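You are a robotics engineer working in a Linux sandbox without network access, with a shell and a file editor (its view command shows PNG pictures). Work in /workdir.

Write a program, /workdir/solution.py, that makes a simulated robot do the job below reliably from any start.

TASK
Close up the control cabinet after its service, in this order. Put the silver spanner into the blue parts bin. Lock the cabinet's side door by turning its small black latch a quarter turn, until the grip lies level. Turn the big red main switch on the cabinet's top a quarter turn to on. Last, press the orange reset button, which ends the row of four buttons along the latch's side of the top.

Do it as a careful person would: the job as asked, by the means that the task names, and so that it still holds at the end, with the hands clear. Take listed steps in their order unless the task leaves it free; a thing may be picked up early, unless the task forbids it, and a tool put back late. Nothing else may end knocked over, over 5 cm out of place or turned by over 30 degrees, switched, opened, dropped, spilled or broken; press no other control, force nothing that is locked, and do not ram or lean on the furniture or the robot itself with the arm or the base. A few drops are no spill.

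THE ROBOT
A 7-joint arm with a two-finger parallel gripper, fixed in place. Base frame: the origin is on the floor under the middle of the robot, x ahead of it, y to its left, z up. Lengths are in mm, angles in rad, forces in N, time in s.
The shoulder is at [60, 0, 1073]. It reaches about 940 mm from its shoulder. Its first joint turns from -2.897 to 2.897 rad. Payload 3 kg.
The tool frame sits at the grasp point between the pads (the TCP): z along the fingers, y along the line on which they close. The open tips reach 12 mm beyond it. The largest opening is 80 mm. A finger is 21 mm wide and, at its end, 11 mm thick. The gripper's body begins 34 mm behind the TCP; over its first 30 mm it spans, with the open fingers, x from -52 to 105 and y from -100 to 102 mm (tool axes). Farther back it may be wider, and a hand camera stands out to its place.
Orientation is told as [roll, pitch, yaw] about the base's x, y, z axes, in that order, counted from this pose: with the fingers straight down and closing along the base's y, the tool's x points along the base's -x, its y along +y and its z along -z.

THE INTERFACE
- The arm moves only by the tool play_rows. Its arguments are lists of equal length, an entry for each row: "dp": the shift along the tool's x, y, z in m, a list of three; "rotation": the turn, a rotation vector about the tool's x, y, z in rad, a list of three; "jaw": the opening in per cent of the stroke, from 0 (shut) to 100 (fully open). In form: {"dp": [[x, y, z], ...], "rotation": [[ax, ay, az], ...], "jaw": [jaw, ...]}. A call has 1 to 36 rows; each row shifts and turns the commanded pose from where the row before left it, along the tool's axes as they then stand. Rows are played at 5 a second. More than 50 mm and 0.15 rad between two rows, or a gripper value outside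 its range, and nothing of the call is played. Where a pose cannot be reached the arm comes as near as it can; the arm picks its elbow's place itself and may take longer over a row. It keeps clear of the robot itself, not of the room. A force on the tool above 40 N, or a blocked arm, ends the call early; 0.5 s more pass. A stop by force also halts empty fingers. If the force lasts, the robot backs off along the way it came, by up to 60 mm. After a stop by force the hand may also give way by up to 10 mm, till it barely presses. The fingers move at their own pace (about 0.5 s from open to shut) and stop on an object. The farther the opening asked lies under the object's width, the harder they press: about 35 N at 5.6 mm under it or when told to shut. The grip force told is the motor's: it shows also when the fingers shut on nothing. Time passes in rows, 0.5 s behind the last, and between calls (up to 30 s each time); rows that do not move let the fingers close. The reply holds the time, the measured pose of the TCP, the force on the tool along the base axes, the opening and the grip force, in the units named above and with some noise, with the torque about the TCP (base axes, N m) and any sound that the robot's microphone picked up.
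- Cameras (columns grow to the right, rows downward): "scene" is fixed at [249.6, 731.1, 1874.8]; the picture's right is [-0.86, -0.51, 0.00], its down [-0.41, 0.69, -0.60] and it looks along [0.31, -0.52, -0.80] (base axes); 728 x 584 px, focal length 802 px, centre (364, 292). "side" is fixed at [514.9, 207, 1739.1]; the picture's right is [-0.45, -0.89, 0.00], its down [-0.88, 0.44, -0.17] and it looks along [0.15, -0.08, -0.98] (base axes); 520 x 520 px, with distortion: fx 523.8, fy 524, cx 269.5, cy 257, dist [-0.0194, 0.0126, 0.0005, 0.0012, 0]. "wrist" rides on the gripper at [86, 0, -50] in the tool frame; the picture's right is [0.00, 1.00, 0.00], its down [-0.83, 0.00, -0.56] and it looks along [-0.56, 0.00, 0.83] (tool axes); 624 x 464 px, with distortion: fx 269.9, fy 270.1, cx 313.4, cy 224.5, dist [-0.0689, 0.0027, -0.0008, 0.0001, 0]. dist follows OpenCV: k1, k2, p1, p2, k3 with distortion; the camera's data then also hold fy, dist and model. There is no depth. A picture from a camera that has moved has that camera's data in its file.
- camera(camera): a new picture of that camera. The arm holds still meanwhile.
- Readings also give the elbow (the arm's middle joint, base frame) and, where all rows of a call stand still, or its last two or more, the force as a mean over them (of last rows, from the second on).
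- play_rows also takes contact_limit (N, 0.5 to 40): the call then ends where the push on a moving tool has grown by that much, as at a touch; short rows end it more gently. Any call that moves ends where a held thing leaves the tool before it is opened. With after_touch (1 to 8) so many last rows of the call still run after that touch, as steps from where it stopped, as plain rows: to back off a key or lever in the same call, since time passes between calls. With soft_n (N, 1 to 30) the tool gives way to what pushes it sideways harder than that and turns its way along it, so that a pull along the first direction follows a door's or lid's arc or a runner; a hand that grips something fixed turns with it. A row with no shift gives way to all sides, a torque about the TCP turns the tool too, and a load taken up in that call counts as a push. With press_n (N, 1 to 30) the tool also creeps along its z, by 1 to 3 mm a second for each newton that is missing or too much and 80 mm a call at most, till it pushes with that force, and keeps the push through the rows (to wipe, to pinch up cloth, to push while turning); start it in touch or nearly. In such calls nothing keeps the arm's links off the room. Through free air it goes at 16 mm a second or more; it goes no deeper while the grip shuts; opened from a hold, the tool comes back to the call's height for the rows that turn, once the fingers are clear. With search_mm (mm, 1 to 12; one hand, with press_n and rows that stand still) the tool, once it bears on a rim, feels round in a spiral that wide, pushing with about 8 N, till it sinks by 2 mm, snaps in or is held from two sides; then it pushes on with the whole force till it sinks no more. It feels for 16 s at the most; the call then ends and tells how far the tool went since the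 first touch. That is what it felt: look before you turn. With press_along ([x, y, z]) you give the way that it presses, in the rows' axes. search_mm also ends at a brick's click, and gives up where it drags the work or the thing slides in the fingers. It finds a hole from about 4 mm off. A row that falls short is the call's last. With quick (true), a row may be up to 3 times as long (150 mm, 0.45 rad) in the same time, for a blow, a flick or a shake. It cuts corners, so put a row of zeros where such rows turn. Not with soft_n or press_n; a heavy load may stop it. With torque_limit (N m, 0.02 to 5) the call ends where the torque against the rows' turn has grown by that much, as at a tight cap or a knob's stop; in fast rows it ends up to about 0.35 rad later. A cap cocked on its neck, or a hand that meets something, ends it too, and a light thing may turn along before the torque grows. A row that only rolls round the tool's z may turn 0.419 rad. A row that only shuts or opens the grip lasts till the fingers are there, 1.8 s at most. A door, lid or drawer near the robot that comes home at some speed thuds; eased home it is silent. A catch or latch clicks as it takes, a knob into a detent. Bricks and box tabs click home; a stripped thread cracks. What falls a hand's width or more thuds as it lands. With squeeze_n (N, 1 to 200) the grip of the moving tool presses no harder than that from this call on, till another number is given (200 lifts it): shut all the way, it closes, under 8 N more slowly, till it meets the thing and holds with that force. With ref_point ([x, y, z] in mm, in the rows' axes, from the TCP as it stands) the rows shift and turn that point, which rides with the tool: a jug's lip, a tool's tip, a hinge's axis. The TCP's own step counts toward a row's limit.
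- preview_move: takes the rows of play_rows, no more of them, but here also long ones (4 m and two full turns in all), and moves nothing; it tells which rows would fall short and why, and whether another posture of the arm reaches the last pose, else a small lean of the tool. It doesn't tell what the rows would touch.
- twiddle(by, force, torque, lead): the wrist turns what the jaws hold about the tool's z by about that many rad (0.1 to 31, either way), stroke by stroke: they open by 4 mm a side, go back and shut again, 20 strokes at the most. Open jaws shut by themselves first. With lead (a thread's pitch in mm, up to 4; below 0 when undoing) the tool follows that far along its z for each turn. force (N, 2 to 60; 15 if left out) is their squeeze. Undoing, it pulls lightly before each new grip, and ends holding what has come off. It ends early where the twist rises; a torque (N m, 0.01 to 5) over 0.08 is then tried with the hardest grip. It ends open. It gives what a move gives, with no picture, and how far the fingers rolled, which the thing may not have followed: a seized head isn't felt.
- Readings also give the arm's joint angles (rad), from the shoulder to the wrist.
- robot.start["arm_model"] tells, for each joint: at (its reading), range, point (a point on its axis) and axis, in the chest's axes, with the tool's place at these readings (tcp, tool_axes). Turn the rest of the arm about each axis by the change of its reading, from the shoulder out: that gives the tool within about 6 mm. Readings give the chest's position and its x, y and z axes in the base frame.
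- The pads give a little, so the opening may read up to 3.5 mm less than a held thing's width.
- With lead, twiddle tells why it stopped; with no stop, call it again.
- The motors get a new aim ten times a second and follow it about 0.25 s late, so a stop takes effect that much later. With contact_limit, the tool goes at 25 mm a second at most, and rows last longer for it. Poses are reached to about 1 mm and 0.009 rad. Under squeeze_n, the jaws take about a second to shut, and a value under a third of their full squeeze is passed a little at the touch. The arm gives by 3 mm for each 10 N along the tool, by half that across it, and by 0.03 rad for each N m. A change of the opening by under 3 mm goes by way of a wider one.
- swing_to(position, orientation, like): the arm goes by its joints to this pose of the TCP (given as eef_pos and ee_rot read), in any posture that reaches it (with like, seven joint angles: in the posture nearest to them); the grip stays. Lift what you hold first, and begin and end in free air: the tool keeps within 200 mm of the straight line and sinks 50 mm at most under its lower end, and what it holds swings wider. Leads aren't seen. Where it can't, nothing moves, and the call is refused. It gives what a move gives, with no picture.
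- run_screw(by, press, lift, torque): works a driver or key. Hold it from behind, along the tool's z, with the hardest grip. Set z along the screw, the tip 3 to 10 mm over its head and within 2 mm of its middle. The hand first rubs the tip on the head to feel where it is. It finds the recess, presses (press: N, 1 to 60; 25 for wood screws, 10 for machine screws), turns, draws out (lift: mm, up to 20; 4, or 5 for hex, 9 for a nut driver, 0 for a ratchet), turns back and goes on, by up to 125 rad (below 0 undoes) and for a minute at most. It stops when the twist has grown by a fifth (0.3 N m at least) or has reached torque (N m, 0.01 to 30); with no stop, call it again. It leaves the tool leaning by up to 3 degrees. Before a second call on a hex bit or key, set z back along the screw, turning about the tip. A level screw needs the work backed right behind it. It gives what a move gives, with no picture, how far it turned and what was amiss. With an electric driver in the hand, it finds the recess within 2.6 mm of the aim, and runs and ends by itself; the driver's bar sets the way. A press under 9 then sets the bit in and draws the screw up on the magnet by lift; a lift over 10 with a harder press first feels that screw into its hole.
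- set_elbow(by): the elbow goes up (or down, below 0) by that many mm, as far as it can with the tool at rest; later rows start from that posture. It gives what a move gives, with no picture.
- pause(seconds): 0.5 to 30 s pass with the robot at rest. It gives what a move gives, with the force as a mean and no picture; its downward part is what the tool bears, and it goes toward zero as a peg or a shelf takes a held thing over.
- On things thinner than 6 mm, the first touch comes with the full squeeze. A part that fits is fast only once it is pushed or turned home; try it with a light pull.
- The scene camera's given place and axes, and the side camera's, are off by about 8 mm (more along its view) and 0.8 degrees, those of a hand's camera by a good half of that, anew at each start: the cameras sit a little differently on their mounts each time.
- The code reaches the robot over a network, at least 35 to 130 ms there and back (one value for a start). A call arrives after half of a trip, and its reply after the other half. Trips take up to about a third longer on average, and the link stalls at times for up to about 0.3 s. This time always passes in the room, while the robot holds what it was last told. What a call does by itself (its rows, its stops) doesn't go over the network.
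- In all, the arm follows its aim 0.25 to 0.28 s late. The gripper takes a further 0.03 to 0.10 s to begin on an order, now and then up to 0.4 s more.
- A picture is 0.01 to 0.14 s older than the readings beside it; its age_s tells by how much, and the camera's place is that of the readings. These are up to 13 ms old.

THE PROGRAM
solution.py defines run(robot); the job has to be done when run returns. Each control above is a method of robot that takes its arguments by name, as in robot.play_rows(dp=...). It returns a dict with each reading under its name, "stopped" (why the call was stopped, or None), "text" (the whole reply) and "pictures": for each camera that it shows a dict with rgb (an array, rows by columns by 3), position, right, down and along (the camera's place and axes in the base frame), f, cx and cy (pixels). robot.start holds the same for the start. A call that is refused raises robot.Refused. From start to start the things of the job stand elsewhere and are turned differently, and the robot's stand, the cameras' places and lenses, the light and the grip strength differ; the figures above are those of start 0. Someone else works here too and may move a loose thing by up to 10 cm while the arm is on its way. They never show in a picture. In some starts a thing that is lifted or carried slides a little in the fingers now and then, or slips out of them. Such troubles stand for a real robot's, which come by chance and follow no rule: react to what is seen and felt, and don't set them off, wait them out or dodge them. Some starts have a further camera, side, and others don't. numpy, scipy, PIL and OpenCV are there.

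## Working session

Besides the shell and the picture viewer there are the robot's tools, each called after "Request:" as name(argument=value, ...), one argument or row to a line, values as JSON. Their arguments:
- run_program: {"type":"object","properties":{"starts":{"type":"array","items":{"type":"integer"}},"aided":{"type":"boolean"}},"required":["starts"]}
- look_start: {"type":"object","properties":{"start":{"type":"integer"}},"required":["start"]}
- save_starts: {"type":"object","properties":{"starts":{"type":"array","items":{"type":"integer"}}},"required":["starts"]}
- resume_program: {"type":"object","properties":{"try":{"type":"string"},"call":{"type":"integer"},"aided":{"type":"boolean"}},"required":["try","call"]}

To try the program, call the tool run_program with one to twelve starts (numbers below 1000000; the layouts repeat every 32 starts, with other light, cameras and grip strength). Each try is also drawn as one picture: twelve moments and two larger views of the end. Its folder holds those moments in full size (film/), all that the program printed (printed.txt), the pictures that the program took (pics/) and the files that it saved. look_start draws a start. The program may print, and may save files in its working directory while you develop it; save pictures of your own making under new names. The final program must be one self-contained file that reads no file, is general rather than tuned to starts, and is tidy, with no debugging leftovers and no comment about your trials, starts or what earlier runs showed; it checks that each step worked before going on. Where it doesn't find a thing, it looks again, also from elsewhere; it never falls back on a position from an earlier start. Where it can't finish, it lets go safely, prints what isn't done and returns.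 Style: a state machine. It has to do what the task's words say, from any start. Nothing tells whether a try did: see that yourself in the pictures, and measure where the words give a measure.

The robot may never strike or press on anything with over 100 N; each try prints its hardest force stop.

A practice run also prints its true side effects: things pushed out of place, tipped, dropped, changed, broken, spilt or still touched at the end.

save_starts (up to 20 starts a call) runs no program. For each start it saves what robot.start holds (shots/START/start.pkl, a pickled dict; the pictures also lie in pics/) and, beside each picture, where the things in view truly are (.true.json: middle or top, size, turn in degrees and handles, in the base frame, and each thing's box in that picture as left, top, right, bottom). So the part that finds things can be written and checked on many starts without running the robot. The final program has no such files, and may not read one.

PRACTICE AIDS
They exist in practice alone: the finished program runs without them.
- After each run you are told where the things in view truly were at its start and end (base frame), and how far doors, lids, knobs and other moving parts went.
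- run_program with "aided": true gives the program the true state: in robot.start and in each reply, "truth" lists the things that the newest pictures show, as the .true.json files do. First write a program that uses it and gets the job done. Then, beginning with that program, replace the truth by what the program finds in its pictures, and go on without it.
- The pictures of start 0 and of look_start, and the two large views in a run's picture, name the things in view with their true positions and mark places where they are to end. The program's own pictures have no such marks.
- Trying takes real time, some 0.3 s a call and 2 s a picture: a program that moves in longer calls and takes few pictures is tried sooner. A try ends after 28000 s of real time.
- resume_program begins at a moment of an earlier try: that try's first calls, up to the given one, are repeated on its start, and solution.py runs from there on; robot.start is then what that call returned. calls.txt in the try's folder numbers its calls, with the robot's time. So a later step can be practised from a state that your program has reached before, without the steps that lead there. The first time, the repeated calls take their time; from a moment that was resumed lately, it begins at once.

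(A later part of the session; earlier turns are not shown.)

View /workdir/dev/v.jpg

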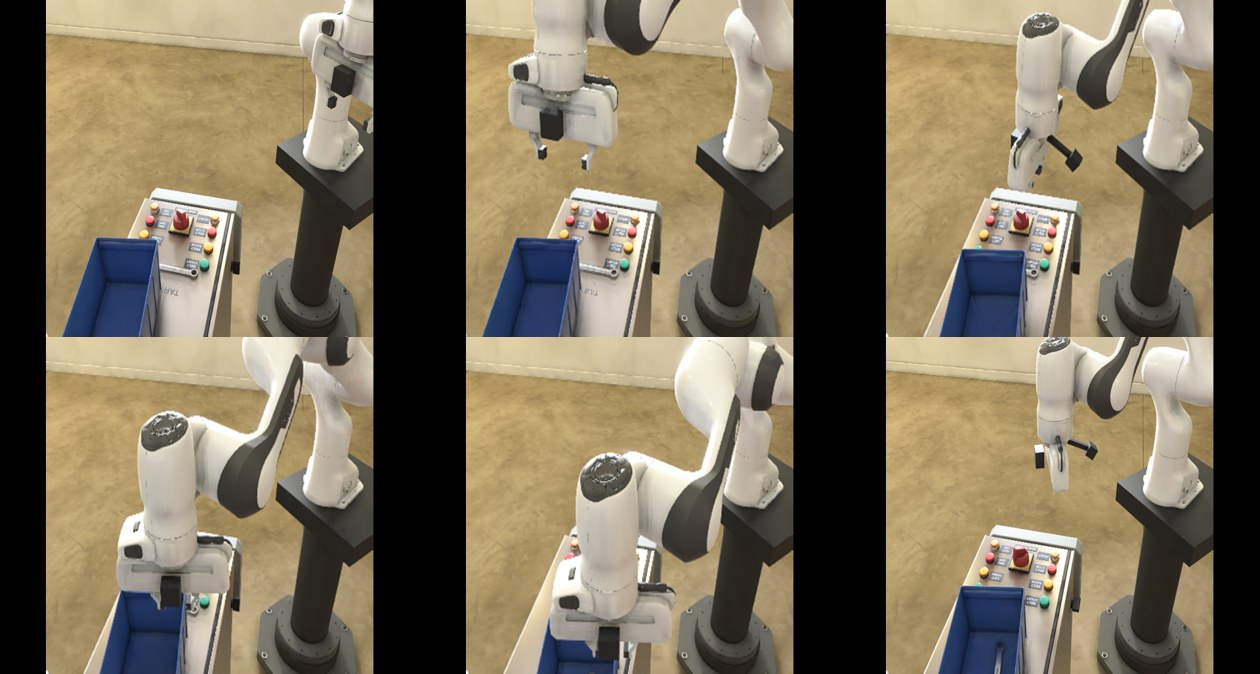

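Request:
run_program(
  starts=[278,279,280,281,282,283,284,285,286,287],
)

```text
start 278: the program ran to its end; ended at 203 s after 98 calls; force stops 0; side effects: none; picture: runs/059_start278/film.png
truly, at the start (base frame, mm): spanner middle [670.0, 462.0, 734.0], turned 0.0 degrees; parts bin middle [622.0, 702.0, 792.0], turned -26.0 degrees; cabinet latch middle [516.0, 288.0, 602.0], turned to 0.0 degrees (shut 0.0, open 90.0); main switch middle [666.0, 315.0, 753.0], turned to 0.0 degrees (shut 0.0, open 90.0); reset button middle [572.0, 278.0, 743.0], slid to -0.0 (shut 0.0, open 4.0); belt stop button middle [572.0, 322.0, 738.0], slid to -0.0 (shut 0.0, open 4.0); belt back button middle [572.0, 372.0, 738.0], slid to -0.0 (shut 0.0, open 4.0); belt start button middle [572.0, 422.0, 738.0], slid to -0.0 (shut 0.0, open 4.0)
truly, at the end (base frame, mm): spanner middle [610.0, 708.0, 738.0], turned 52.0 degrees; parts bin middle [622.0, 702.0, 792.0], turned -26.0 degrees; cabinet latch middle [516.0, 286.0, 600.0], turned to 90.0 degrees (shut 0.0, open 90.0); main switch middle [668.0, 315.0, 753.0], turned to 90.0 degrees (shut 0.0, open 90.0); reset button middle [572.0, 278.0, 743.0], slid to -0.0 (shut 0.0, open 4.0); belt stop button middle [572.0, 322.0, 738.0], slid to -0.0 (shut 0.0, open 4.0); belt back button middle [572.0, 372.0, 738.0], slid to -0.0 (shut 0.0, open 4.0); belt start button middle [572.0, 422.0, 738.0], slid to -0.0 (shut 0.0, open 4.0); vacuum on button middle [762.0, 278.0, 743.0], slid to -0.0 (shut 0.0, open 4.0); vacuum off button middle [762.0, 322.0, 738.0], slid to -0.0 (shut 0.0, open 4.0); lift down button middle [762.0, 372.0, 738.0], slid to -0.0 (shut 0.0, open 4.0); lift up button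 middle [762.0, 422.0, 738.0], slid to -0.0 (shut 0.0, open 4.0); control pendant middle [661.0, 188.0, 602.0], turned 0.0 degrees; emergency stop middle [783.0, 144.0, 613.0], slid to 0.0 (shut 0.0, open 7.0)
truly, parts that move: cabinet latch turns from 0 (shut) to 90 (open) degrees: 0 at the start, 0 to 90 on the way, 90 at the end; main switch turns from 0 (shut) to 90 (open) degrees: 0 at the start, 0 to 90 on the way, 90 at the end; reset button slides from 0 (shut) to 4 (open) mm: -0 at the start, -0 to 4 on the way, -0 at the end; belt stop button slides from 0 (shut) to 4 (open) mm: -0 at the start, -0 to -0 on the way, -0 at the end; belt back button slides from 0 (shut) to 4 (open) mm: -0 at the start, -0 to -0 on the way, -0 at the end; belt start button slides from 0 (shut) to 4 (open) mm: -0 at the start, -0 to -0 on the way, -0 at the end; vacuum off button slides from 0 (shut) to 4 (open) mm: -0 at the start, -0 to -0 on the way, -0 at the end; lift down button slides from 0 (shut) to 4 (open) mm: -0 at the start, -0 to -0 on the way, -0 at the end
FIND_CABINET
CALIBRATE
SURVEY
CHOOSE
DRAG
SURVEY
CHOOSE
GRASP
STOW
CHECK_BIN
RETURN_BIN
REACH_LATCH
TURN_LATCH
TURN_LATCH
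REACH_SWITCH
TURN_SWITCH
TURN_SWITCH
PRESS_RESET
The cabinet is closed up.

start 279: the program ran to its end; ended at 154 s after 73 calls; force stops 0; side effects: none; picture: runs/059_start279/film.png
truly, at the start (base frame, mm): spanner middle [724.0, 112.0, 734.0], turned 91.0 degrees; parts bin middle [899.0, 261.0, 792.0], turned 137.0 degrees; cabinet latch middle [498.0, 51.0, 602.0], turned to 0.0 degrees (shut 0.0, open 90.0); main switch middle [623.0, -36.0, 753.0], turned to 0.0 degrees (shut 0.0, open 90.0); reset button middle [530.0, 4.0, 743.0], slid to -0.0 (shut 0.0, open 4.0)
truly, at the end (base frame, mm): spanner middle [893.0, 273.0, 738.0], turned 65.0 degrees; parts bin middle [899.0, 261.0, 792.0], turned 137.0 degrees; cabinet latch middle [496.0, 50.0, 600.0], turned to 89.9 degrees (shut 0.0, open 90.0); main switch middle [624.0, -37.0, 753.0], turned to 90.0 degrees (shut 0.0, open 90.0); reset button middle [530.0, 4.0, 743.0], slid to -0.0 (shut 0.0, open 4.0); belt stop button middle [561.0, 36.0, 738.0], slid to -0.0 (shut 0.0, open 4.0); belt back button middle [597.0, 71.0, 738.0], slid to -0.0 (shut 0.0, open 4.0); belt start button middle [632.0, 106.0, 738.0], slid to -0.0 (shut 0.0, open 4.0); vacuum on button middle [665.0, -130.0, 743.0], slid to -0.0 (shut 0.0, open 4.0); vacuum off button middle [696.0, -99.0, 738.0], slid to -0.0 (shut 0.0, open 4.0); lift down button middle [731.0, -63.0, 738.0], slid to -0.0 (shut 0.0, open 4.0); lift up button middle [767.0, -28.0, 738.0], slid to -0.0 (shut 0.0, open 4.0); control pendant middle [529.0, -122.0, 602.0], turned -45.0 degrees; emergency stop middle [585.0, -239.0, 613.0], slid to 0.0 (shut 0.0, open 7.0)
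truly, parts that move: cabinet latch turns from 0 (shut) to 90 (open) degrees: 0 at the start, 0 to 89.9 on the way, 89.9 at the end; main switch turns from 0 (shut) to 90 (open) degrees: 0 at the start, 0 to 90 on the way, 90 at the end; reset button slides from 0 (shut) to 4 (open) mm: -0 at the start, -0 to 4 on the way, -0 at the end; vacuum off button slides from 0 (shut) to 4 (open) mm: -0 at the start, -0 to -0 on the way, -0 at the end; lift down button slides from 0 (shut) to 4 (open) mm: -0 at the start, -0 to -0 on the way, -0 at the end; belt stop button slides from 0 (shut) to 4 (open) mm: -0 at the start, -0 to -0 on the way, -0 at the end; vacuum on button slides from 0 (shut) to 4 (open) mm: -0 at the start, -0 to -0 on the way, -0 at the end; belt back button slides from 0 (shut) to 4 (open) mm: -0 at the start, -0 to -0 on the way, -0 at the end
FIND_CABINET
CALIBRATE
SURVEY
CHOOSE
GRASP
STOW
CHECK_BIN
RETURN_BIN
REACH_LATCH
TURN_LATCH
TURN_LATCH
REACH_SWITCH
TURN_SWITCH
TURN_SWITCH
PRESS_RESET
The cabinet is closed up.

start 280: the program ran to its end; ended at 200 s after 99 calls; force stops 0; side effects: none; picture: runs/059_start280/film.png
truly, at the start (base frame, mm): spanner middle [351.0, 681.0, 734.0], turned 17.0 degrees; parts bin middle [430.0, 844.0, 792.0], turned -109.0 degrees; cabinet latch middle [266.0, 438.0, 602.0], turned to 0.0 degrees (shut 0.0, open 90.0); main switch middle [416.0, 465.0, 753.0], turned to 0.0 degrees (shut 0.0, open 90.0); reset button middle [322.0, 428.0, 743.0], slid to -0.0 (shut 0.0, open 4.0)
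truly, at the end (base frame, mm): spanner middle [438.0, 823.0, 738.0], turned -26.0 degrees; parts bin middle [430.0, 844.0, 792.0], turned -109.0 degrees; cabinet latch middle [266.0, 436.0, 600.0], turned to 90.0 degrees (shut 0.0, open 90.0); main switch middle [418.0, 465.0, 753.0], turned to 90.0 degrees (shut 0.0, open 90.0); reset button middle [322.0, 428.0, 743.0], slid to -0.0 (shut 0.0, open 4.0); belt stop button middle [322.0, 472.0, 738.0], slid to -0.0 (shut 0.0, open 4.0); belt back button middle [322.0, 522.0, 738.0], slid to -0.0 (shut 0.0, open 4.0); belt start button middle [322.0, 572.0, 738.0], slid to -0.0 (shut 0.0, open 4.0); vacuum on button middle [512.0, 428.0, 743.0], slid to -0.0 (shut 0.0, open 4.0); vacuum off button middle [512.0, 472.0, 738.0], slid to -0.0 (shut 0.0, open 4.0); lift down button middle [512.0, 522.0, 738.0], slid to -0.0 (shut 0.0, open 4.0); lift up button middle [512.0, 572.0, 738.0], slid to -0.0 (shut 0.0, open 4.0); control pendant middle [411.0, 338.0, 602.0], turned 0.0 degrees; emergency stop middle [533.0, 294.0, 613.0], slid to 0.0 (shut 0.0, open 7.0)
truly, parts that move: cabinet latch turns from 0 (shut) to 90 (open) degrees: 0 at the start, 0 to 90 on the way, 90 at the end; main switch turns from 0 (shut) to 90 (open) degrees: 0 at the start, 0 to 90 on the way, 90 at the end; reset button slides from 0 (shut) to 4 (open) mm: -0 at the start, -0 to 4 on the way, -0 at the end; vacuum off button slides from 0 (shut) to 4 (open) mm: -0 at the start, -0 to -0 on the way, -0 at the end; lift down button slides from 0 (shut) to 4 (open) mm: -0 at the start, -0 to -0 on the way, -0 at the end; belt stop button slides from 0 (shut) to 4 (open) mm: -0 at the start, -0 to -0 on the way, -0 at the end; vacuum on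 button slides from 0 (shut) to 4 (open) mm: -0 at the start, -0 to -0 on the way, -0 at the end; belt back button slides from 0 (shut) to 4 (open) mm: -0 at the start, -0 to -0 on the way, -0 at the end
FIND_CABINET
CALIBRATE
SURVEY
CHOOSE
DRAG
SURVEY
CHOOSE
GRASP
STOW
CHECK_BIN
RETURN_BIN
REACH_LATCH
TURN_LATCH
TURN_LATCH
REACH_SWITCH
TURN_SWITCH
TURN_SWITCH
PRESS_RESET
The cabinet is closed up.

start 281: the program ran to its end; ended at 212 s after 109 calls; force stops 1, the hardest at 40 N; side effects: none; picture: runs/059_start281/film.png
truly, at the start (base frame, mm): spanner middle [750.0, 183.0, 734.0], turned -45.0 degrees; parts bin middle [863.0, 297.0, 792.0], turned -135.0 degrees; cabinet latch middle [462.0, 157.0, 602.0], turned to 0.0 degrees (shut 0.0, open 90.0); main switch middle [588.0, 70.0, 753.0], turned to 0.0 degrees (shut 0.0, open 90.0); reset button middle [495.0, 111.0, 743.0], slid to -0.0 (shut 0.0, open 4.0)
truly, at the end (base frame, mm): spanner middle [859.0, 282.0, 738.0], turned -31.0 degrees; parts bin middle [863.0, 297.0, 792.0], turned -135.0 degrees; cabinet latch middle [461.0, 156.0, 600.0], turned to 89.9 degrees (shut 0.0, open 90.0); main switch middle [589.0, 69.0, 753.0], turned to 90.0 degrees (shut 0.0, open 90.0); reset button middle [495.0, 111.0, 743.0], slid to -0.0 (shut 0.0, open 4.0); belt stop button middle [526.0, 142.0, 738.0], slid to -0.0 (shut 0.0, open 4.0); belt back button middle [561.0, 177.0, 738.0], slid to -0.0 (shut 0.0, open 4.0); belt start button middle [597.0, 212.0, 738.0], slid to -0.0 (shut 0.0, open 4.0); vacuum on button middle [629.0, -24.0, 743.0], slid to -0.0 (shut 0.0, open 4.0); vacuum off button middle [660.0, 7.0, 738.0], slid to -0.0 (shut 0.0, open 4.0);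 lift down button middle [696.0, 43.0, 738.0], slid to -0.0 (shut 0.0, open 4.0); lift up button middle [731.0, 78.0, 738.0], slid to -0.0 (shut 0.0, open 4.0); control pendant middle [494.0, -16.0, 602.0], turned -45.0 degrees; pendant power button middle [565.0, -118.0, 667.0], slid to -0.0 (shut 0.0, open 3.0); emergency stop middle [550.0, -133.0, 613.0], slid to 0.0 (shut 0.0, open 7.0)
truly, parts that move: cabinet latch turns from 0 (shut) to 90 (open) degrees: 0 at the start, 0 to 89.9 on the way, 89.9 at the end; main switch turns from 0 (shut) to 90 (open) degrees: 0 at the start, 0 to 90 on the way, 90 at the end; reset button slides from 0 (shut) to 4 (open) mm: -0 at the start, -0 to 4 on the way, -0 at the end; belt stop button slides from 0 (shut) to 4 (open) mm: -0 at the start, -0 to -0 on the way, -0 at the end; vacuum off button slides from 0 (shut) to 4 (open) mm: -0 at the start, -0 to -0 on the way, -0 at the end; vacuum on button slides from 0 (shut) to 4 (open) mm: -0 at the start, -0 to -0 on the way, -0 at the end; belt back button slides from 0 (shut) to 4 (open) mm: -0 at the start, -0 to -0 on the way, -0 at the end; lift down button slides from 0 (shut) to 4 (open) mm: -0 at the start, -0 to -0 on the way, -0 at the end
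FIND_CABINET
CALIBRATE
SURVEY
CHOOSE
DRAG
SURVEY
CHOOSE
GRASP
STOW
CHECK_BIN
RETURN_BIN
REACH_LATCH
TURN_LATCH
TURN_LATCH
REACH_SWITCH
TURN_SWITCH
TURN_SWITCH
PRESS_RESET
The cabinet is closed up.

start 282: the program ran to its end; ended at 280 s after 133 calls; force stops 0; side effects: none; picture: runs/059_start282/film.png
truly, at the start (base frame, mm): spanner middle [822.0, 133.0, 734.0], turned 103.0 degrees; parts bin middle [895.0, 283.0, 792.0], turned -140.0 degrees; cabinet latch middle [498.0, 122.0, 602.0], turned to 0.0 degrees (shut 0.0, open 90.0); main switch middle [623.0, 35.0, 753.0], turned to 0.0 degrees (shut 0.0, open 90.0); reset button middle [530.0, 75.0, 743.0], slid to -0.0 (shut 0.0, open 4.0)
truly, at the end (base frame, mm): spanner middle [890.0, 273.0, 738.0], turned 130.0 degrees; parts bin middle [895.0, 283.0, 792.0], turned -140.0 degrees; cabinet latch middle [496.0, 120.0, 600.0], turned to 90.0 degrees (shut 0.0, open 90.0); main switch middle [624.0, 33.0, 753.0], turned to 90.0 degrees (shut 0.0, open 90.0); reset button middle [530.0, 75.0, 743.0], slid to -0.0 (shut 0.0, open 4.0); belt stop button middle [561.0, 106.0, 738.0], slid to -0.0 (shut 0.0, open 4.0); belt back button middle [597.0, 141.0, 738.0], slid to -0.0 (shut 0.0, open 4.0); belt start button middle [632.0, 177.0, 738.0], slid to -0.0 (shut 0.0, open 4.0); vacuum on button middle [665.0, -59.0, 743.0], slid to -0.0 (shut 0.0, open 4.0); vacuum off button middle [696.0, -28.0, 738.0], slid to -0.0 (shut 0.0, open 4.0); lift down button middle [731.0, 7.0, 738.0], slid to -0.0 (shut 0.0, open 4.0); lift up button middle [767.0, 42.0, 738.0], slid to -0.0 (shut 0.0, open 4.0); control pendant middle [529.0, -52.0, 602.0], turned -45.0 degrees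; pendant power button middle [600.0, -154.0, 667.0], slid to -0.0 (shut 0.0, open 3.0); emergency stop middle [585.0, -169.0, 613.0], slid to 0.0 (shut 0.0, open 7.0)
truly, parts that move: cabinet latch turns from 0 (shut) to 90 (open) degrees: 0 at the start, 0 to 90 on the way, 90 at the end; main switch turns from 0 (shut) to 90 (open) degrees: 0 at the start, 0 to 90 on the way, 90 at the end; reset button slides from 0 (shut) to 4 (open) mm: -0 at the start, -0 to 4 on the way, -0 at the end; vacuum off button slides from 0 (shut) to 4 (open) mm: -0 at the start, -0 to -0 on the way, -0 at the end; vacuum on button slides from 0 (shut) to 4 (open) mm: -0 at the start, -0 to -0 on the way, -0 at the end; lift down button slides from 0 (shut) to 4 (open) mm: -0 at the start, -0 to -0 on the way, -0 at the end; belt stop button slides from 0 (shut) to 4 (open) mm: -0 at the start, -0 to -0 on the way, -0 at the end; belt back button slides from 0 (shut) to 4 (open) mm: -0 at the start, -0 to -0 on the way, -0 at the end
FIND_CABINET
CALIBRATE
SURVEY
CHOOSE
DRAG
SURVEY
CHOOSE
GRASP
STOW
CHECK_BIN
SURVEY
CHOOSE
GRASP
STOW
CHECK_BIN
RETURN_BIN
REACH_LATCH
TURN_LATCH
TURN_LATCH
REACH_SWITCH
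TURN_SWITCH
TURN_SWITCH
PRESS_RESET
The cabinet is closed up.

start 283: the program ran to its end; ended at 252 s after 141 calls; force stops 0; side effects: none; picture: runs/059_start283/film.png
truly, at the start (base frame, mm): spanner middle [194.0, 825.0, 734.0], turned 57.0 degrees; parts bin middle [13.0, 927.0, 792.0], turned -134.0 degrees; cabinet latch middle [232.0, 568.0, 602.0], turned to 0.0 degrees (shut 0.0, open 90.0); main switch middle [319.0, 694.0, 753.0], turned to 0.0 degrees (shut 0.0, open 90.0); reset button middle [279.0, 601.0, 743.0], slid to -0.0 (shut 0.0, open 4.0)
truly, at the end (base frame, mm): spanner middle [10.0, 945.0, 738.0], turned -61.0 degrees; parts bin middle [14.0, 927.0, 792.0], turned -134.0 degrees; cabinet latch middle [233.0, 567.0, 600.0], turned to 90.0 degrees (shut 0.0, open 90.0); main switch middle [320.0, 695.0, 753.0], turned to 90.0 degrees (shut 0.0, open 90.0); reset button middle [279.0, 601.0, 743.0], slid to -0.0 (shut 0.0, open 4.0); belt stop button middle [247.0, 632.0, 738.0], slid to -0.0 (shut 0.0, open 4.0); belt back button middle [212.0, 668.0, 738.0], slid to -0.0 (shut 0.0, open 4.0); belt start button middle [177.0, 703.0, 738.0], slid to -0.0 (shut 0.0, open 4.0); vacuum on button middle [413.0, 735.0, 743.0], slid to -0.0 (shut 0.0, open 4.0); vacuum off button middle [382.0, 767.0, 738.0], slid to -0.0 (shut 0.0, open 4.0); lift down button middle [346.0, 802.0, 738.0], slid to -0.0 (shut 0.0, open 4.0); lift up button middle [311.0, 837.0, 738.0], slid to -0.0 (shut 0.0, open 4.0); control pendant middle [405.0, 600.0, 602.0], turned 45.0 degrees; emergency stop middle [522.0, 656.0, 613.0], slid to 0.0 (shut 0.0, open 7.0)
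truly, parts that move: cabinet latch turns from 0 (shut) to 90 (open) degrees: 0 at the start, 0 to 90 on the way, 90 at the end; main switch turns from 0 (shut) to 90 (open) degrees: 0 at the start, 0 to 90 on the way, 90 at the end; reset button slides from 0 (shut) to 4 (open) mm: -0 at the start, -0 to 4 on the way, -0 at the end; vacuum off button slides from 0 (shut) to 4 (open) mm: -0 at the start, -0 to -0 on the way, -0 at the end; lift down button slides from 0 (shut) to 4 (open) mm: -0 at the start, -0 to -0 on the way, -0 at the end; vacuum on button slides from 0 (shut) to 4 (open) mm: -0 at the start, -0 to -0 on the way, -0 at the end; belt stop button slides from 0 (shut) to 4 (open) mm: -0 at the start, -0 to -0 on the way, -0 at the end; belt back button slides from 0 (shut) to 4 (open) mm: -0 at the start, -0 to -0 on the way, -0 at the end
FIND_CABINET
CALIBRATE
SURVEY
CHOOSE
SLIDE_BIN
SURVEY
CHOOSE
GRASP
STOW
CHECK_BIN
RETURN_BIN
CHECK_BIN
RETURN_BIN
REACH_LATCH
TURN_LATCH
TURN_LATCH
REACH_SWITCH
TURN_SWITCH
TURN_SWITCH
PRESS_RESET
The cabinet is closed up.

start 284: the program ran to its end; ended at 233 s after 122 calls; force stops 0; side effects: none; picture: runs/059_start284/film.png
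truly, at the start (base frame, mm): spanner middle [799.0, -290.0, 734.0], turned -45.0 degrees; parts bin middle [921.0, -143.0, 792.0], turned 127.0 degrees; cabinet latch middle [568.0, -302.0, 602.0], turned to 0.0 degrees (shut 0.0, open 90.0); main switch middle [694.0, -389.0, 753.0], turned to 0.0 degrees (shut 0.0, open 90.0); reset button middle [601.0, -349.0, 743.0], slid to -0.0 (shut 0.0, open 4.0); belt stop button middle [632.0, -318.0, 738.0], slid to -0.0 (shut 0.0, open 4.0); belt back button middle [668.0, -283.0, 738.0], slid to -0.0 (shut 0.0, open 4.0); belt start button middle [703.0, -247.0, 738.0], slid to -0.0 (shut 0.0, open 4.0)
truly, at the end (base frame, mm): spanner middle [916.0, -130.0, 738.0], turned -124.0 degrees; parts bin middle [924.0, -143.0, 792.0], turned 127.0 degrees; cabinet latch middle [567.0, -304.0, 600.0], turned to 89.9 degrees (shut 0.0, open 90.0); main switch middle [695.0, -391.0, 753.0], turned to 90.0 degrees (shut 0.0, open 90.0); reset button middle [601.0, -349.0, 743.0], slid to -0.0 (shut 0.0, open 4.0); belt stop button middle [632.0, -318.0, 738.0], slid to -0.0 (shut 0.0, open 4.0); belt back button middle [668.0, -283.0, 738.0], slid to -0.0 (shut 0.0, open 4.0); belt start button middle [703.0, -247.0, 738.0], slid to -0.0 (shut 0.0, open 4.0); vacuum on button middle [736.0, -483.0, 743.0], slid to -0.0 (shut 0.0, open 4.0); vacuum off button middle [767.0, -452.0, 738.0], slid to -0.0 (shut 0.0, open 4.0); lift down button middle [802.0, -417.0, 738.0], slid to -0.0 (shut 0.0, open 4.0); lift up button middle [837.0, -382.0, 738.0], slid to -0.0 (shut 0.0, open 4.0); control pendant middle [600.0, -476.0, 602.0], turned -45.0 degrees; emergency stop middle [656.0, -593.0, 613.0], slid to 0.0 (shut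 0.0, open 7.0)
truly, parts that move: cabinet latch turns from 0 (shut) to 90 (open) degrees: 0 at the start, 0 to 89.9 on the way, 89.9 at the end; main switch turns from 0 (shut) to 90 (open) degrees: 0 at the start, 0 to 90 on the way, 90 at the end; reset button slides from 0 (shut) to 4 (open) mm: -0 at the start, -0 to 4 on the way, -0 at the end; belt stop button slides from 0 (shut) to 4 (open) mm: -0 at the start, -0 to -0 on the way, -0 at the end; belt back button slides from 0 (shut) to 4 (open) mm: -0 at the start, -0 to -0 on the way, -0 at the end; belt start button slides from 0 (shut) to 4 (open) mm: -0 at the start, -0 to -0 on the way, -0 at the end; vacuum off button slides from 0 (shut) to 4 (open) mm: -0 at the start, -0 to -0 on the way, -0 at the end; vacuum on button slides from 0 (shut) to 4 (open) mm: -0 at the start, -0 to -0 on the way, -0 at the end
FIND_CABINET
CALIBRATE
SURVEY
CHOOSE
SLIDE_BIN
SURVEY
CHOOSE
GRASP
STOW
CHECK_BIN
RETURN_BIN
CHECK_BIN
RETURN_BIN
REACH_LATCH
TURN_LATCH
TURN_LATCH
REACH_SWITCH
TURN_SWITCH
TURN_SWITCH
PRESS_RESET
The cabinet is closed up.

start 285: the program ran to its end; ended at 307 s after 165 calls; force stops 0; side effects: none; picture: runs/059_start285/film.png
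truly, at the start (base frame, mm): spanner middle [646.0, 553.0, 734.0], turned -9.0 degrees; parts bin middle [639.0, 730.0, 792.0], turned 15.0 degrees; cabinet latch middle [516.0, 288.0, 602.0], turned to 0.0 degrees (shut 0.0, open 90.0); main switch middle [666.0, 315.0, 753.0], turned to 0.0 degrees (shut 0.0, open 90.0); reset button middle [572.0, 278.0, 743.0], slid to -0.0 (shut 0.0, open 4.0); belt start button middle [572.0, 422.0, 738.0], slid to -0.0 (shut 0.0, open 4.0); belt back button middle [572.0, 372.0, 738.0], slid to -0.0 (shut 0.0, open 4.0)
truly, at the end (base frame, mm): spanner middle [602.0, 730.0, 738.0], turned -56.0 degrees; parts bin middle [637.0, 729.0, 792.0], turned 16.0 degrees; cabinet latch middle [516.0, 286.0, 600.0], turned to 90.0 degrees (shut 0.0, open 90.0); main switch middle [668.0, 315.0, 753.0], turned to 90.0 degrees (shut 0.0, open 90.0); reset button middle [572.0, 278.0, 743.0], slid to -0.0 (shut 0.0, open 4.0); belt stop button middle [572.0, 322.0, 738.0], slid to -0.0 (shut 0.0, open 4.0); belt back button middle [572.0, 372.0, 738.0], slid to -0.0 (shut 0.0, open 4.0); belt start button middle [572.0, 422.0, 738.0], slid to -0.0 (shut 0.0, open 4.0); vacuum on button middle [762.0, 278.0, 743.0], slid to -0.0 (shut 0.0, open 4.0); vacuum off button middle [762.0, 322.0, 738.0], slid to -0.0 (shut 0.0, open 4.0); lift down button middle [762.0, 372.0, 738.0], slid to -0.0 (shut 0.0, open 4.0); lift up button middle [762.0, 422.0, 738.0], slid to -0.0 (shut 0.0, open 4.0); control pendant middle [661.0, 188.0, 602.0], turned 0.0 degrees; emergency stop middle [783.0, 144.0, 613.0], slid to 0.0 (shut 0.0, open 7.0)
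truly, parts that move: cabinet latch turns from 0 (shut) to 90 (open) degrees: 0 at the start, 0 to 90 on the way, 90 at the end; main switch turns from 0 (shut) to 90 (open) degrees: 0 at the start, 0 to 90 on the way, 90 at the end; reset button slides from 0 (shut) to 4 (open) mm: -0 at the start, -0 to 4 on the way, -0 at the end; belt start button slides from 0 (shut) to 4 (open) mm: -0 at the start, -0 to -0 on the way, -0 at the end; belt back button slides from 0 (shut) to 4 (open) mm: -0 at the start, -0 to -0 on the way, -0 at the end; belt stop button slides from 0 (shut) to 4 (open) mm: -0 at the start, -0 to -0 on the way, -0 at the end; vacuum off button slides from 0 (shut) to 4 (open) mm: -0 at the start, -0 to -0 on the way, -0 at the end; vacuum on button slides from 0 (shut) to 4 (open) mm: -0 at the start, -0 to -0 on the way, -0 at the end
FIND_CABINET
CALIBRATE
SURVEY
CHOOSE
SLIDE_BIN
SURVEY
CHOOSE
DRAG
SURVEY
CHOOSE
GRASP
STOW
CHECK_BIN
RETURN_BIN
CHECK_BIN
RETURN_BIN
REACH_LATCH
TURN_LATCH
TURN_LATCH
REACH_SWITCH
TURN_SWITCH
TURN_SWITCH
PRESS_RESET
The cabinet is closed up.

start 286: the program ran to its end; ended at 355 s after 163 calls; force stops 0; side effects: none; picture: runs/059_start286/film.png
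truly, at the start (base frame, mm): spanner middle [653.0, 460.0, 734.0], turned 0.0 degrees; parts bin middle [642.0, 611.0, 792.0], turned -113.0 degrees; cabinet latch middle [466.0, 238.0, 602.0], turned to 0.0 degrees (shut 0.0, open 90.0); main switch middle [616.0, 265.0, 753.0], turned to 0.0 degrees (shut 0.0, open 90.0); reset button middle [522.0, 228.0, 743.0], slid to -0.0 (shut 0.0, open 4.0)
truly, at the end (base frame, mm): spanner middle [653.0, 609.0, 738.0], turned -10.0 degrees; parts bin middle [642.0, 611.0, 792.0], turned -113.0 degrees; cabinet latch middle [466.0, 236.0, 600.0], turned to 89.8 degrees (shut 0.0, open 90.0); main switch middle [618.0, 265.0, 753.0], turned to 90.0 degrees (shut 0.0, open 90.0); reset button middle [522.0, 228.0, 743.0], slid to -0.0 (shut 0.0, open 4.0); belt stop button middle [522.0, 272.0, 738.0], slid to -0.0 (shut 0.0, open 4.0); belt back button middle [522.0, 322.0, 738.0], slid to -0.0 (shut 0.0, open 4.0); belt start button middle [522.0, 372.0, 738.0], slid to -0.0 (shut 0.0, open 4.0); vacuum on button middle [712.0, 228.0, 743.0], slid to -0.0 (shut 0.0, open 4.0); vacuum off button middle [712.0, 272.0, 738.0], slid to -0.0 (shut 0.0, open 4.0); lift down button middle [712.0, 322.0, 738.0], slid to -0.0 (shut 0.0, open 4.0); lift up button middle [712.0, 372.0, 738.0], slid to -0.0 (shut 0.0, open 4.0); control pendant middle [611.0, 138.0, 602.0], turned 0.0 degrees; emergency stop middle [733.0, 94.0, 613.0], slid to 0.0 (shut 0.0, open 7.0)
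truly, parts that move: cabinet latch turns from 0 (shut) to 90 (open) degrees: 0 at the start, 0 to 89.8 on the way, 89.8 at the end; main switch turns from 0 (shut) to 90 (open) degrees: 0 at the start, 0 to 90 on the way, 90 at the end; reset button slides from 0 (shut) to 4 (open) mm: -0 at the start, -0 to 4 on the way, -0 at the end; belt stop button slides from 0 (shut) to 4 (open) mm: -0 at the start, -0 to -0 on the way, -0 at the end; vacuum off button slides from 0 (shut) to 4 (open) mm: -0 at the start, -0 to -0 on the way, -0 at the end; belt back button slides from 0 (shut) to 4 (open) mm: -0 at the start, -0 to -0 on the way, -0 at the end; vacuum on button slides from 0 (shut) to 4 (open) mm: -0 at the start, -0 to -0 on the way, -0 at the end; lift down button slides from 0 (shut) to 4 (open) mm: -0 at the start, -0 to -0 on the way, -0 at the end
FIND_CABINET
CALIBRATE
SURVEY
CHOOSE
DRAG
SURVEY
CHOOSE
GRASP
STOW
CHECK_BIN
SURVEY
CHOOSE
DRAG
SURVEY
CHOOSE
GRASP
STOW
CHECK_BIN
RETURN_BIN
REACH_LATCH
TURN_LATCH
TURN_LATCH
REACH_SWITCH
TURN_SWITCH
TURN_SWITCH
PRESS_RESET
The cabinet is closed up.

start 287: the program ran to its end; ended at 200 s after 100 calls; force stops 0; side effects: none; picture: runs/059_start287/film.png
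truly, at the start (base frame, mm): spanner middle [797.0, 391.0, 734.0], turned -176.0 degrees; parts bin middle [746.0, 585.0, 792.0], turned -129.0 degrees; cabinet latch middle [616.0, 188.0, 602.0], turned to 0.0 degrees (shut 0.0, open 90.0); main switch middle [766.0, 215.0, 753.0], turned to 0.0 degrees (shut 0.0, open 90.0); reset button middle [672.0, 178.0, 743.0], slid to -0.0 (shut 0.0, open 4.0)
truly, at the end (base frame, mm): spanner middle [725.0, 592.0, 738.0], turned 157.0 degrees; parts bin middle [746.0, 585.0, 793.0], turned -129.0 degrees; cabinet latch middle [616.0, 186.0, 600.0], turned to 89.9 degrees (shut 0.0, open 90.0); main switch middle [768.0, 215.0, 753.0], turned to 90.0 degrees (shut 0.0, open 90.0); reset button middle [672.0, 178.0, 743.0], slid to -0.0 (shut 0.0, open 4.0); belt stop button middle [672.0, 222.0, 738.0], slid to -0.0 (shut 0.0, open 4.0); belt back button middle [672.0, 272.0, 738.0], slid to -0.0 (shut 0.0, open 4.0); belt start button middle [672.0, 322.0, 738.0], slid to -0.0 (shut 0.0, open 4.0); vacuum on button middle [862.0, 178.0, 743.0], slid to -0.0 (shut 0.0, open 4.0); vacuum off button middle [862.0, 222.0, 738.0], slid to -0.0 (shut 0.0, open 4.0); lift down button middle [862.0, 272.0, 738.0], slid to -0.0 (shut 0.0, open 4.0); lift up button middle [862.0, 322.0, 738.0], slid to -0.0 (shut 0.0, open 4.0); control pendant middle [761.0, 88.0, 602.0], turned 0.0 degrees; emergency stop middle [883.0, 44.0, 613.0], slid to 0.0 (shut 0.0, open 7.0)
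truly, parts that move: cabinet latch turns from 0 (shut) to 90 (open) degrees: 0 at the start, 0 to 89.9 on the way, 89.9 at the end; main switch turns from 0 (shut) to 90 (open) degrees: 0 at the start, 0 to 90 on the way, 90 at the end; reset button slides from 0 (shut) to 4 (open) mm: -0 at the start, -0 to 4 on the way, -0 at the end; vacuum off button slides from 0 (shut) to 4 (open) mm: -0 at the start, -0 to -0 on the way, -0 at the end; belt stop button slides from 0 (shut) to 4 (open) mm: -0 at the start, -0 to -0 on the way, -0 at the end; lift down button slides from 0 (shut) to 4 (open) mm: -0 at the start, -0 to -0 on the way, -0 at the end; belt back button slides from 0 (shut) to 4 (open) mm: -0 at the start, -0 to -0 on the way, -0 at the end; vacuum on button slides from 0 (shut) to 4 (open) mm: -0 at the start, -0 to -0 on the way, -0 at the end
FIND_CABINET
CALIBRATE
SURVEY
CHOOSE
DRAG
SURVEY
CHOOSE
GRASP
STOW
CHECK_BIN
RETURN_BIN
REACH_LATCH
TURN_LATCH
TURN_LATCH
REACH_SWITCH
TURN_SWITCH
TURN_SWITCH
PRESS_RESET
The cabinet is closed up.
```

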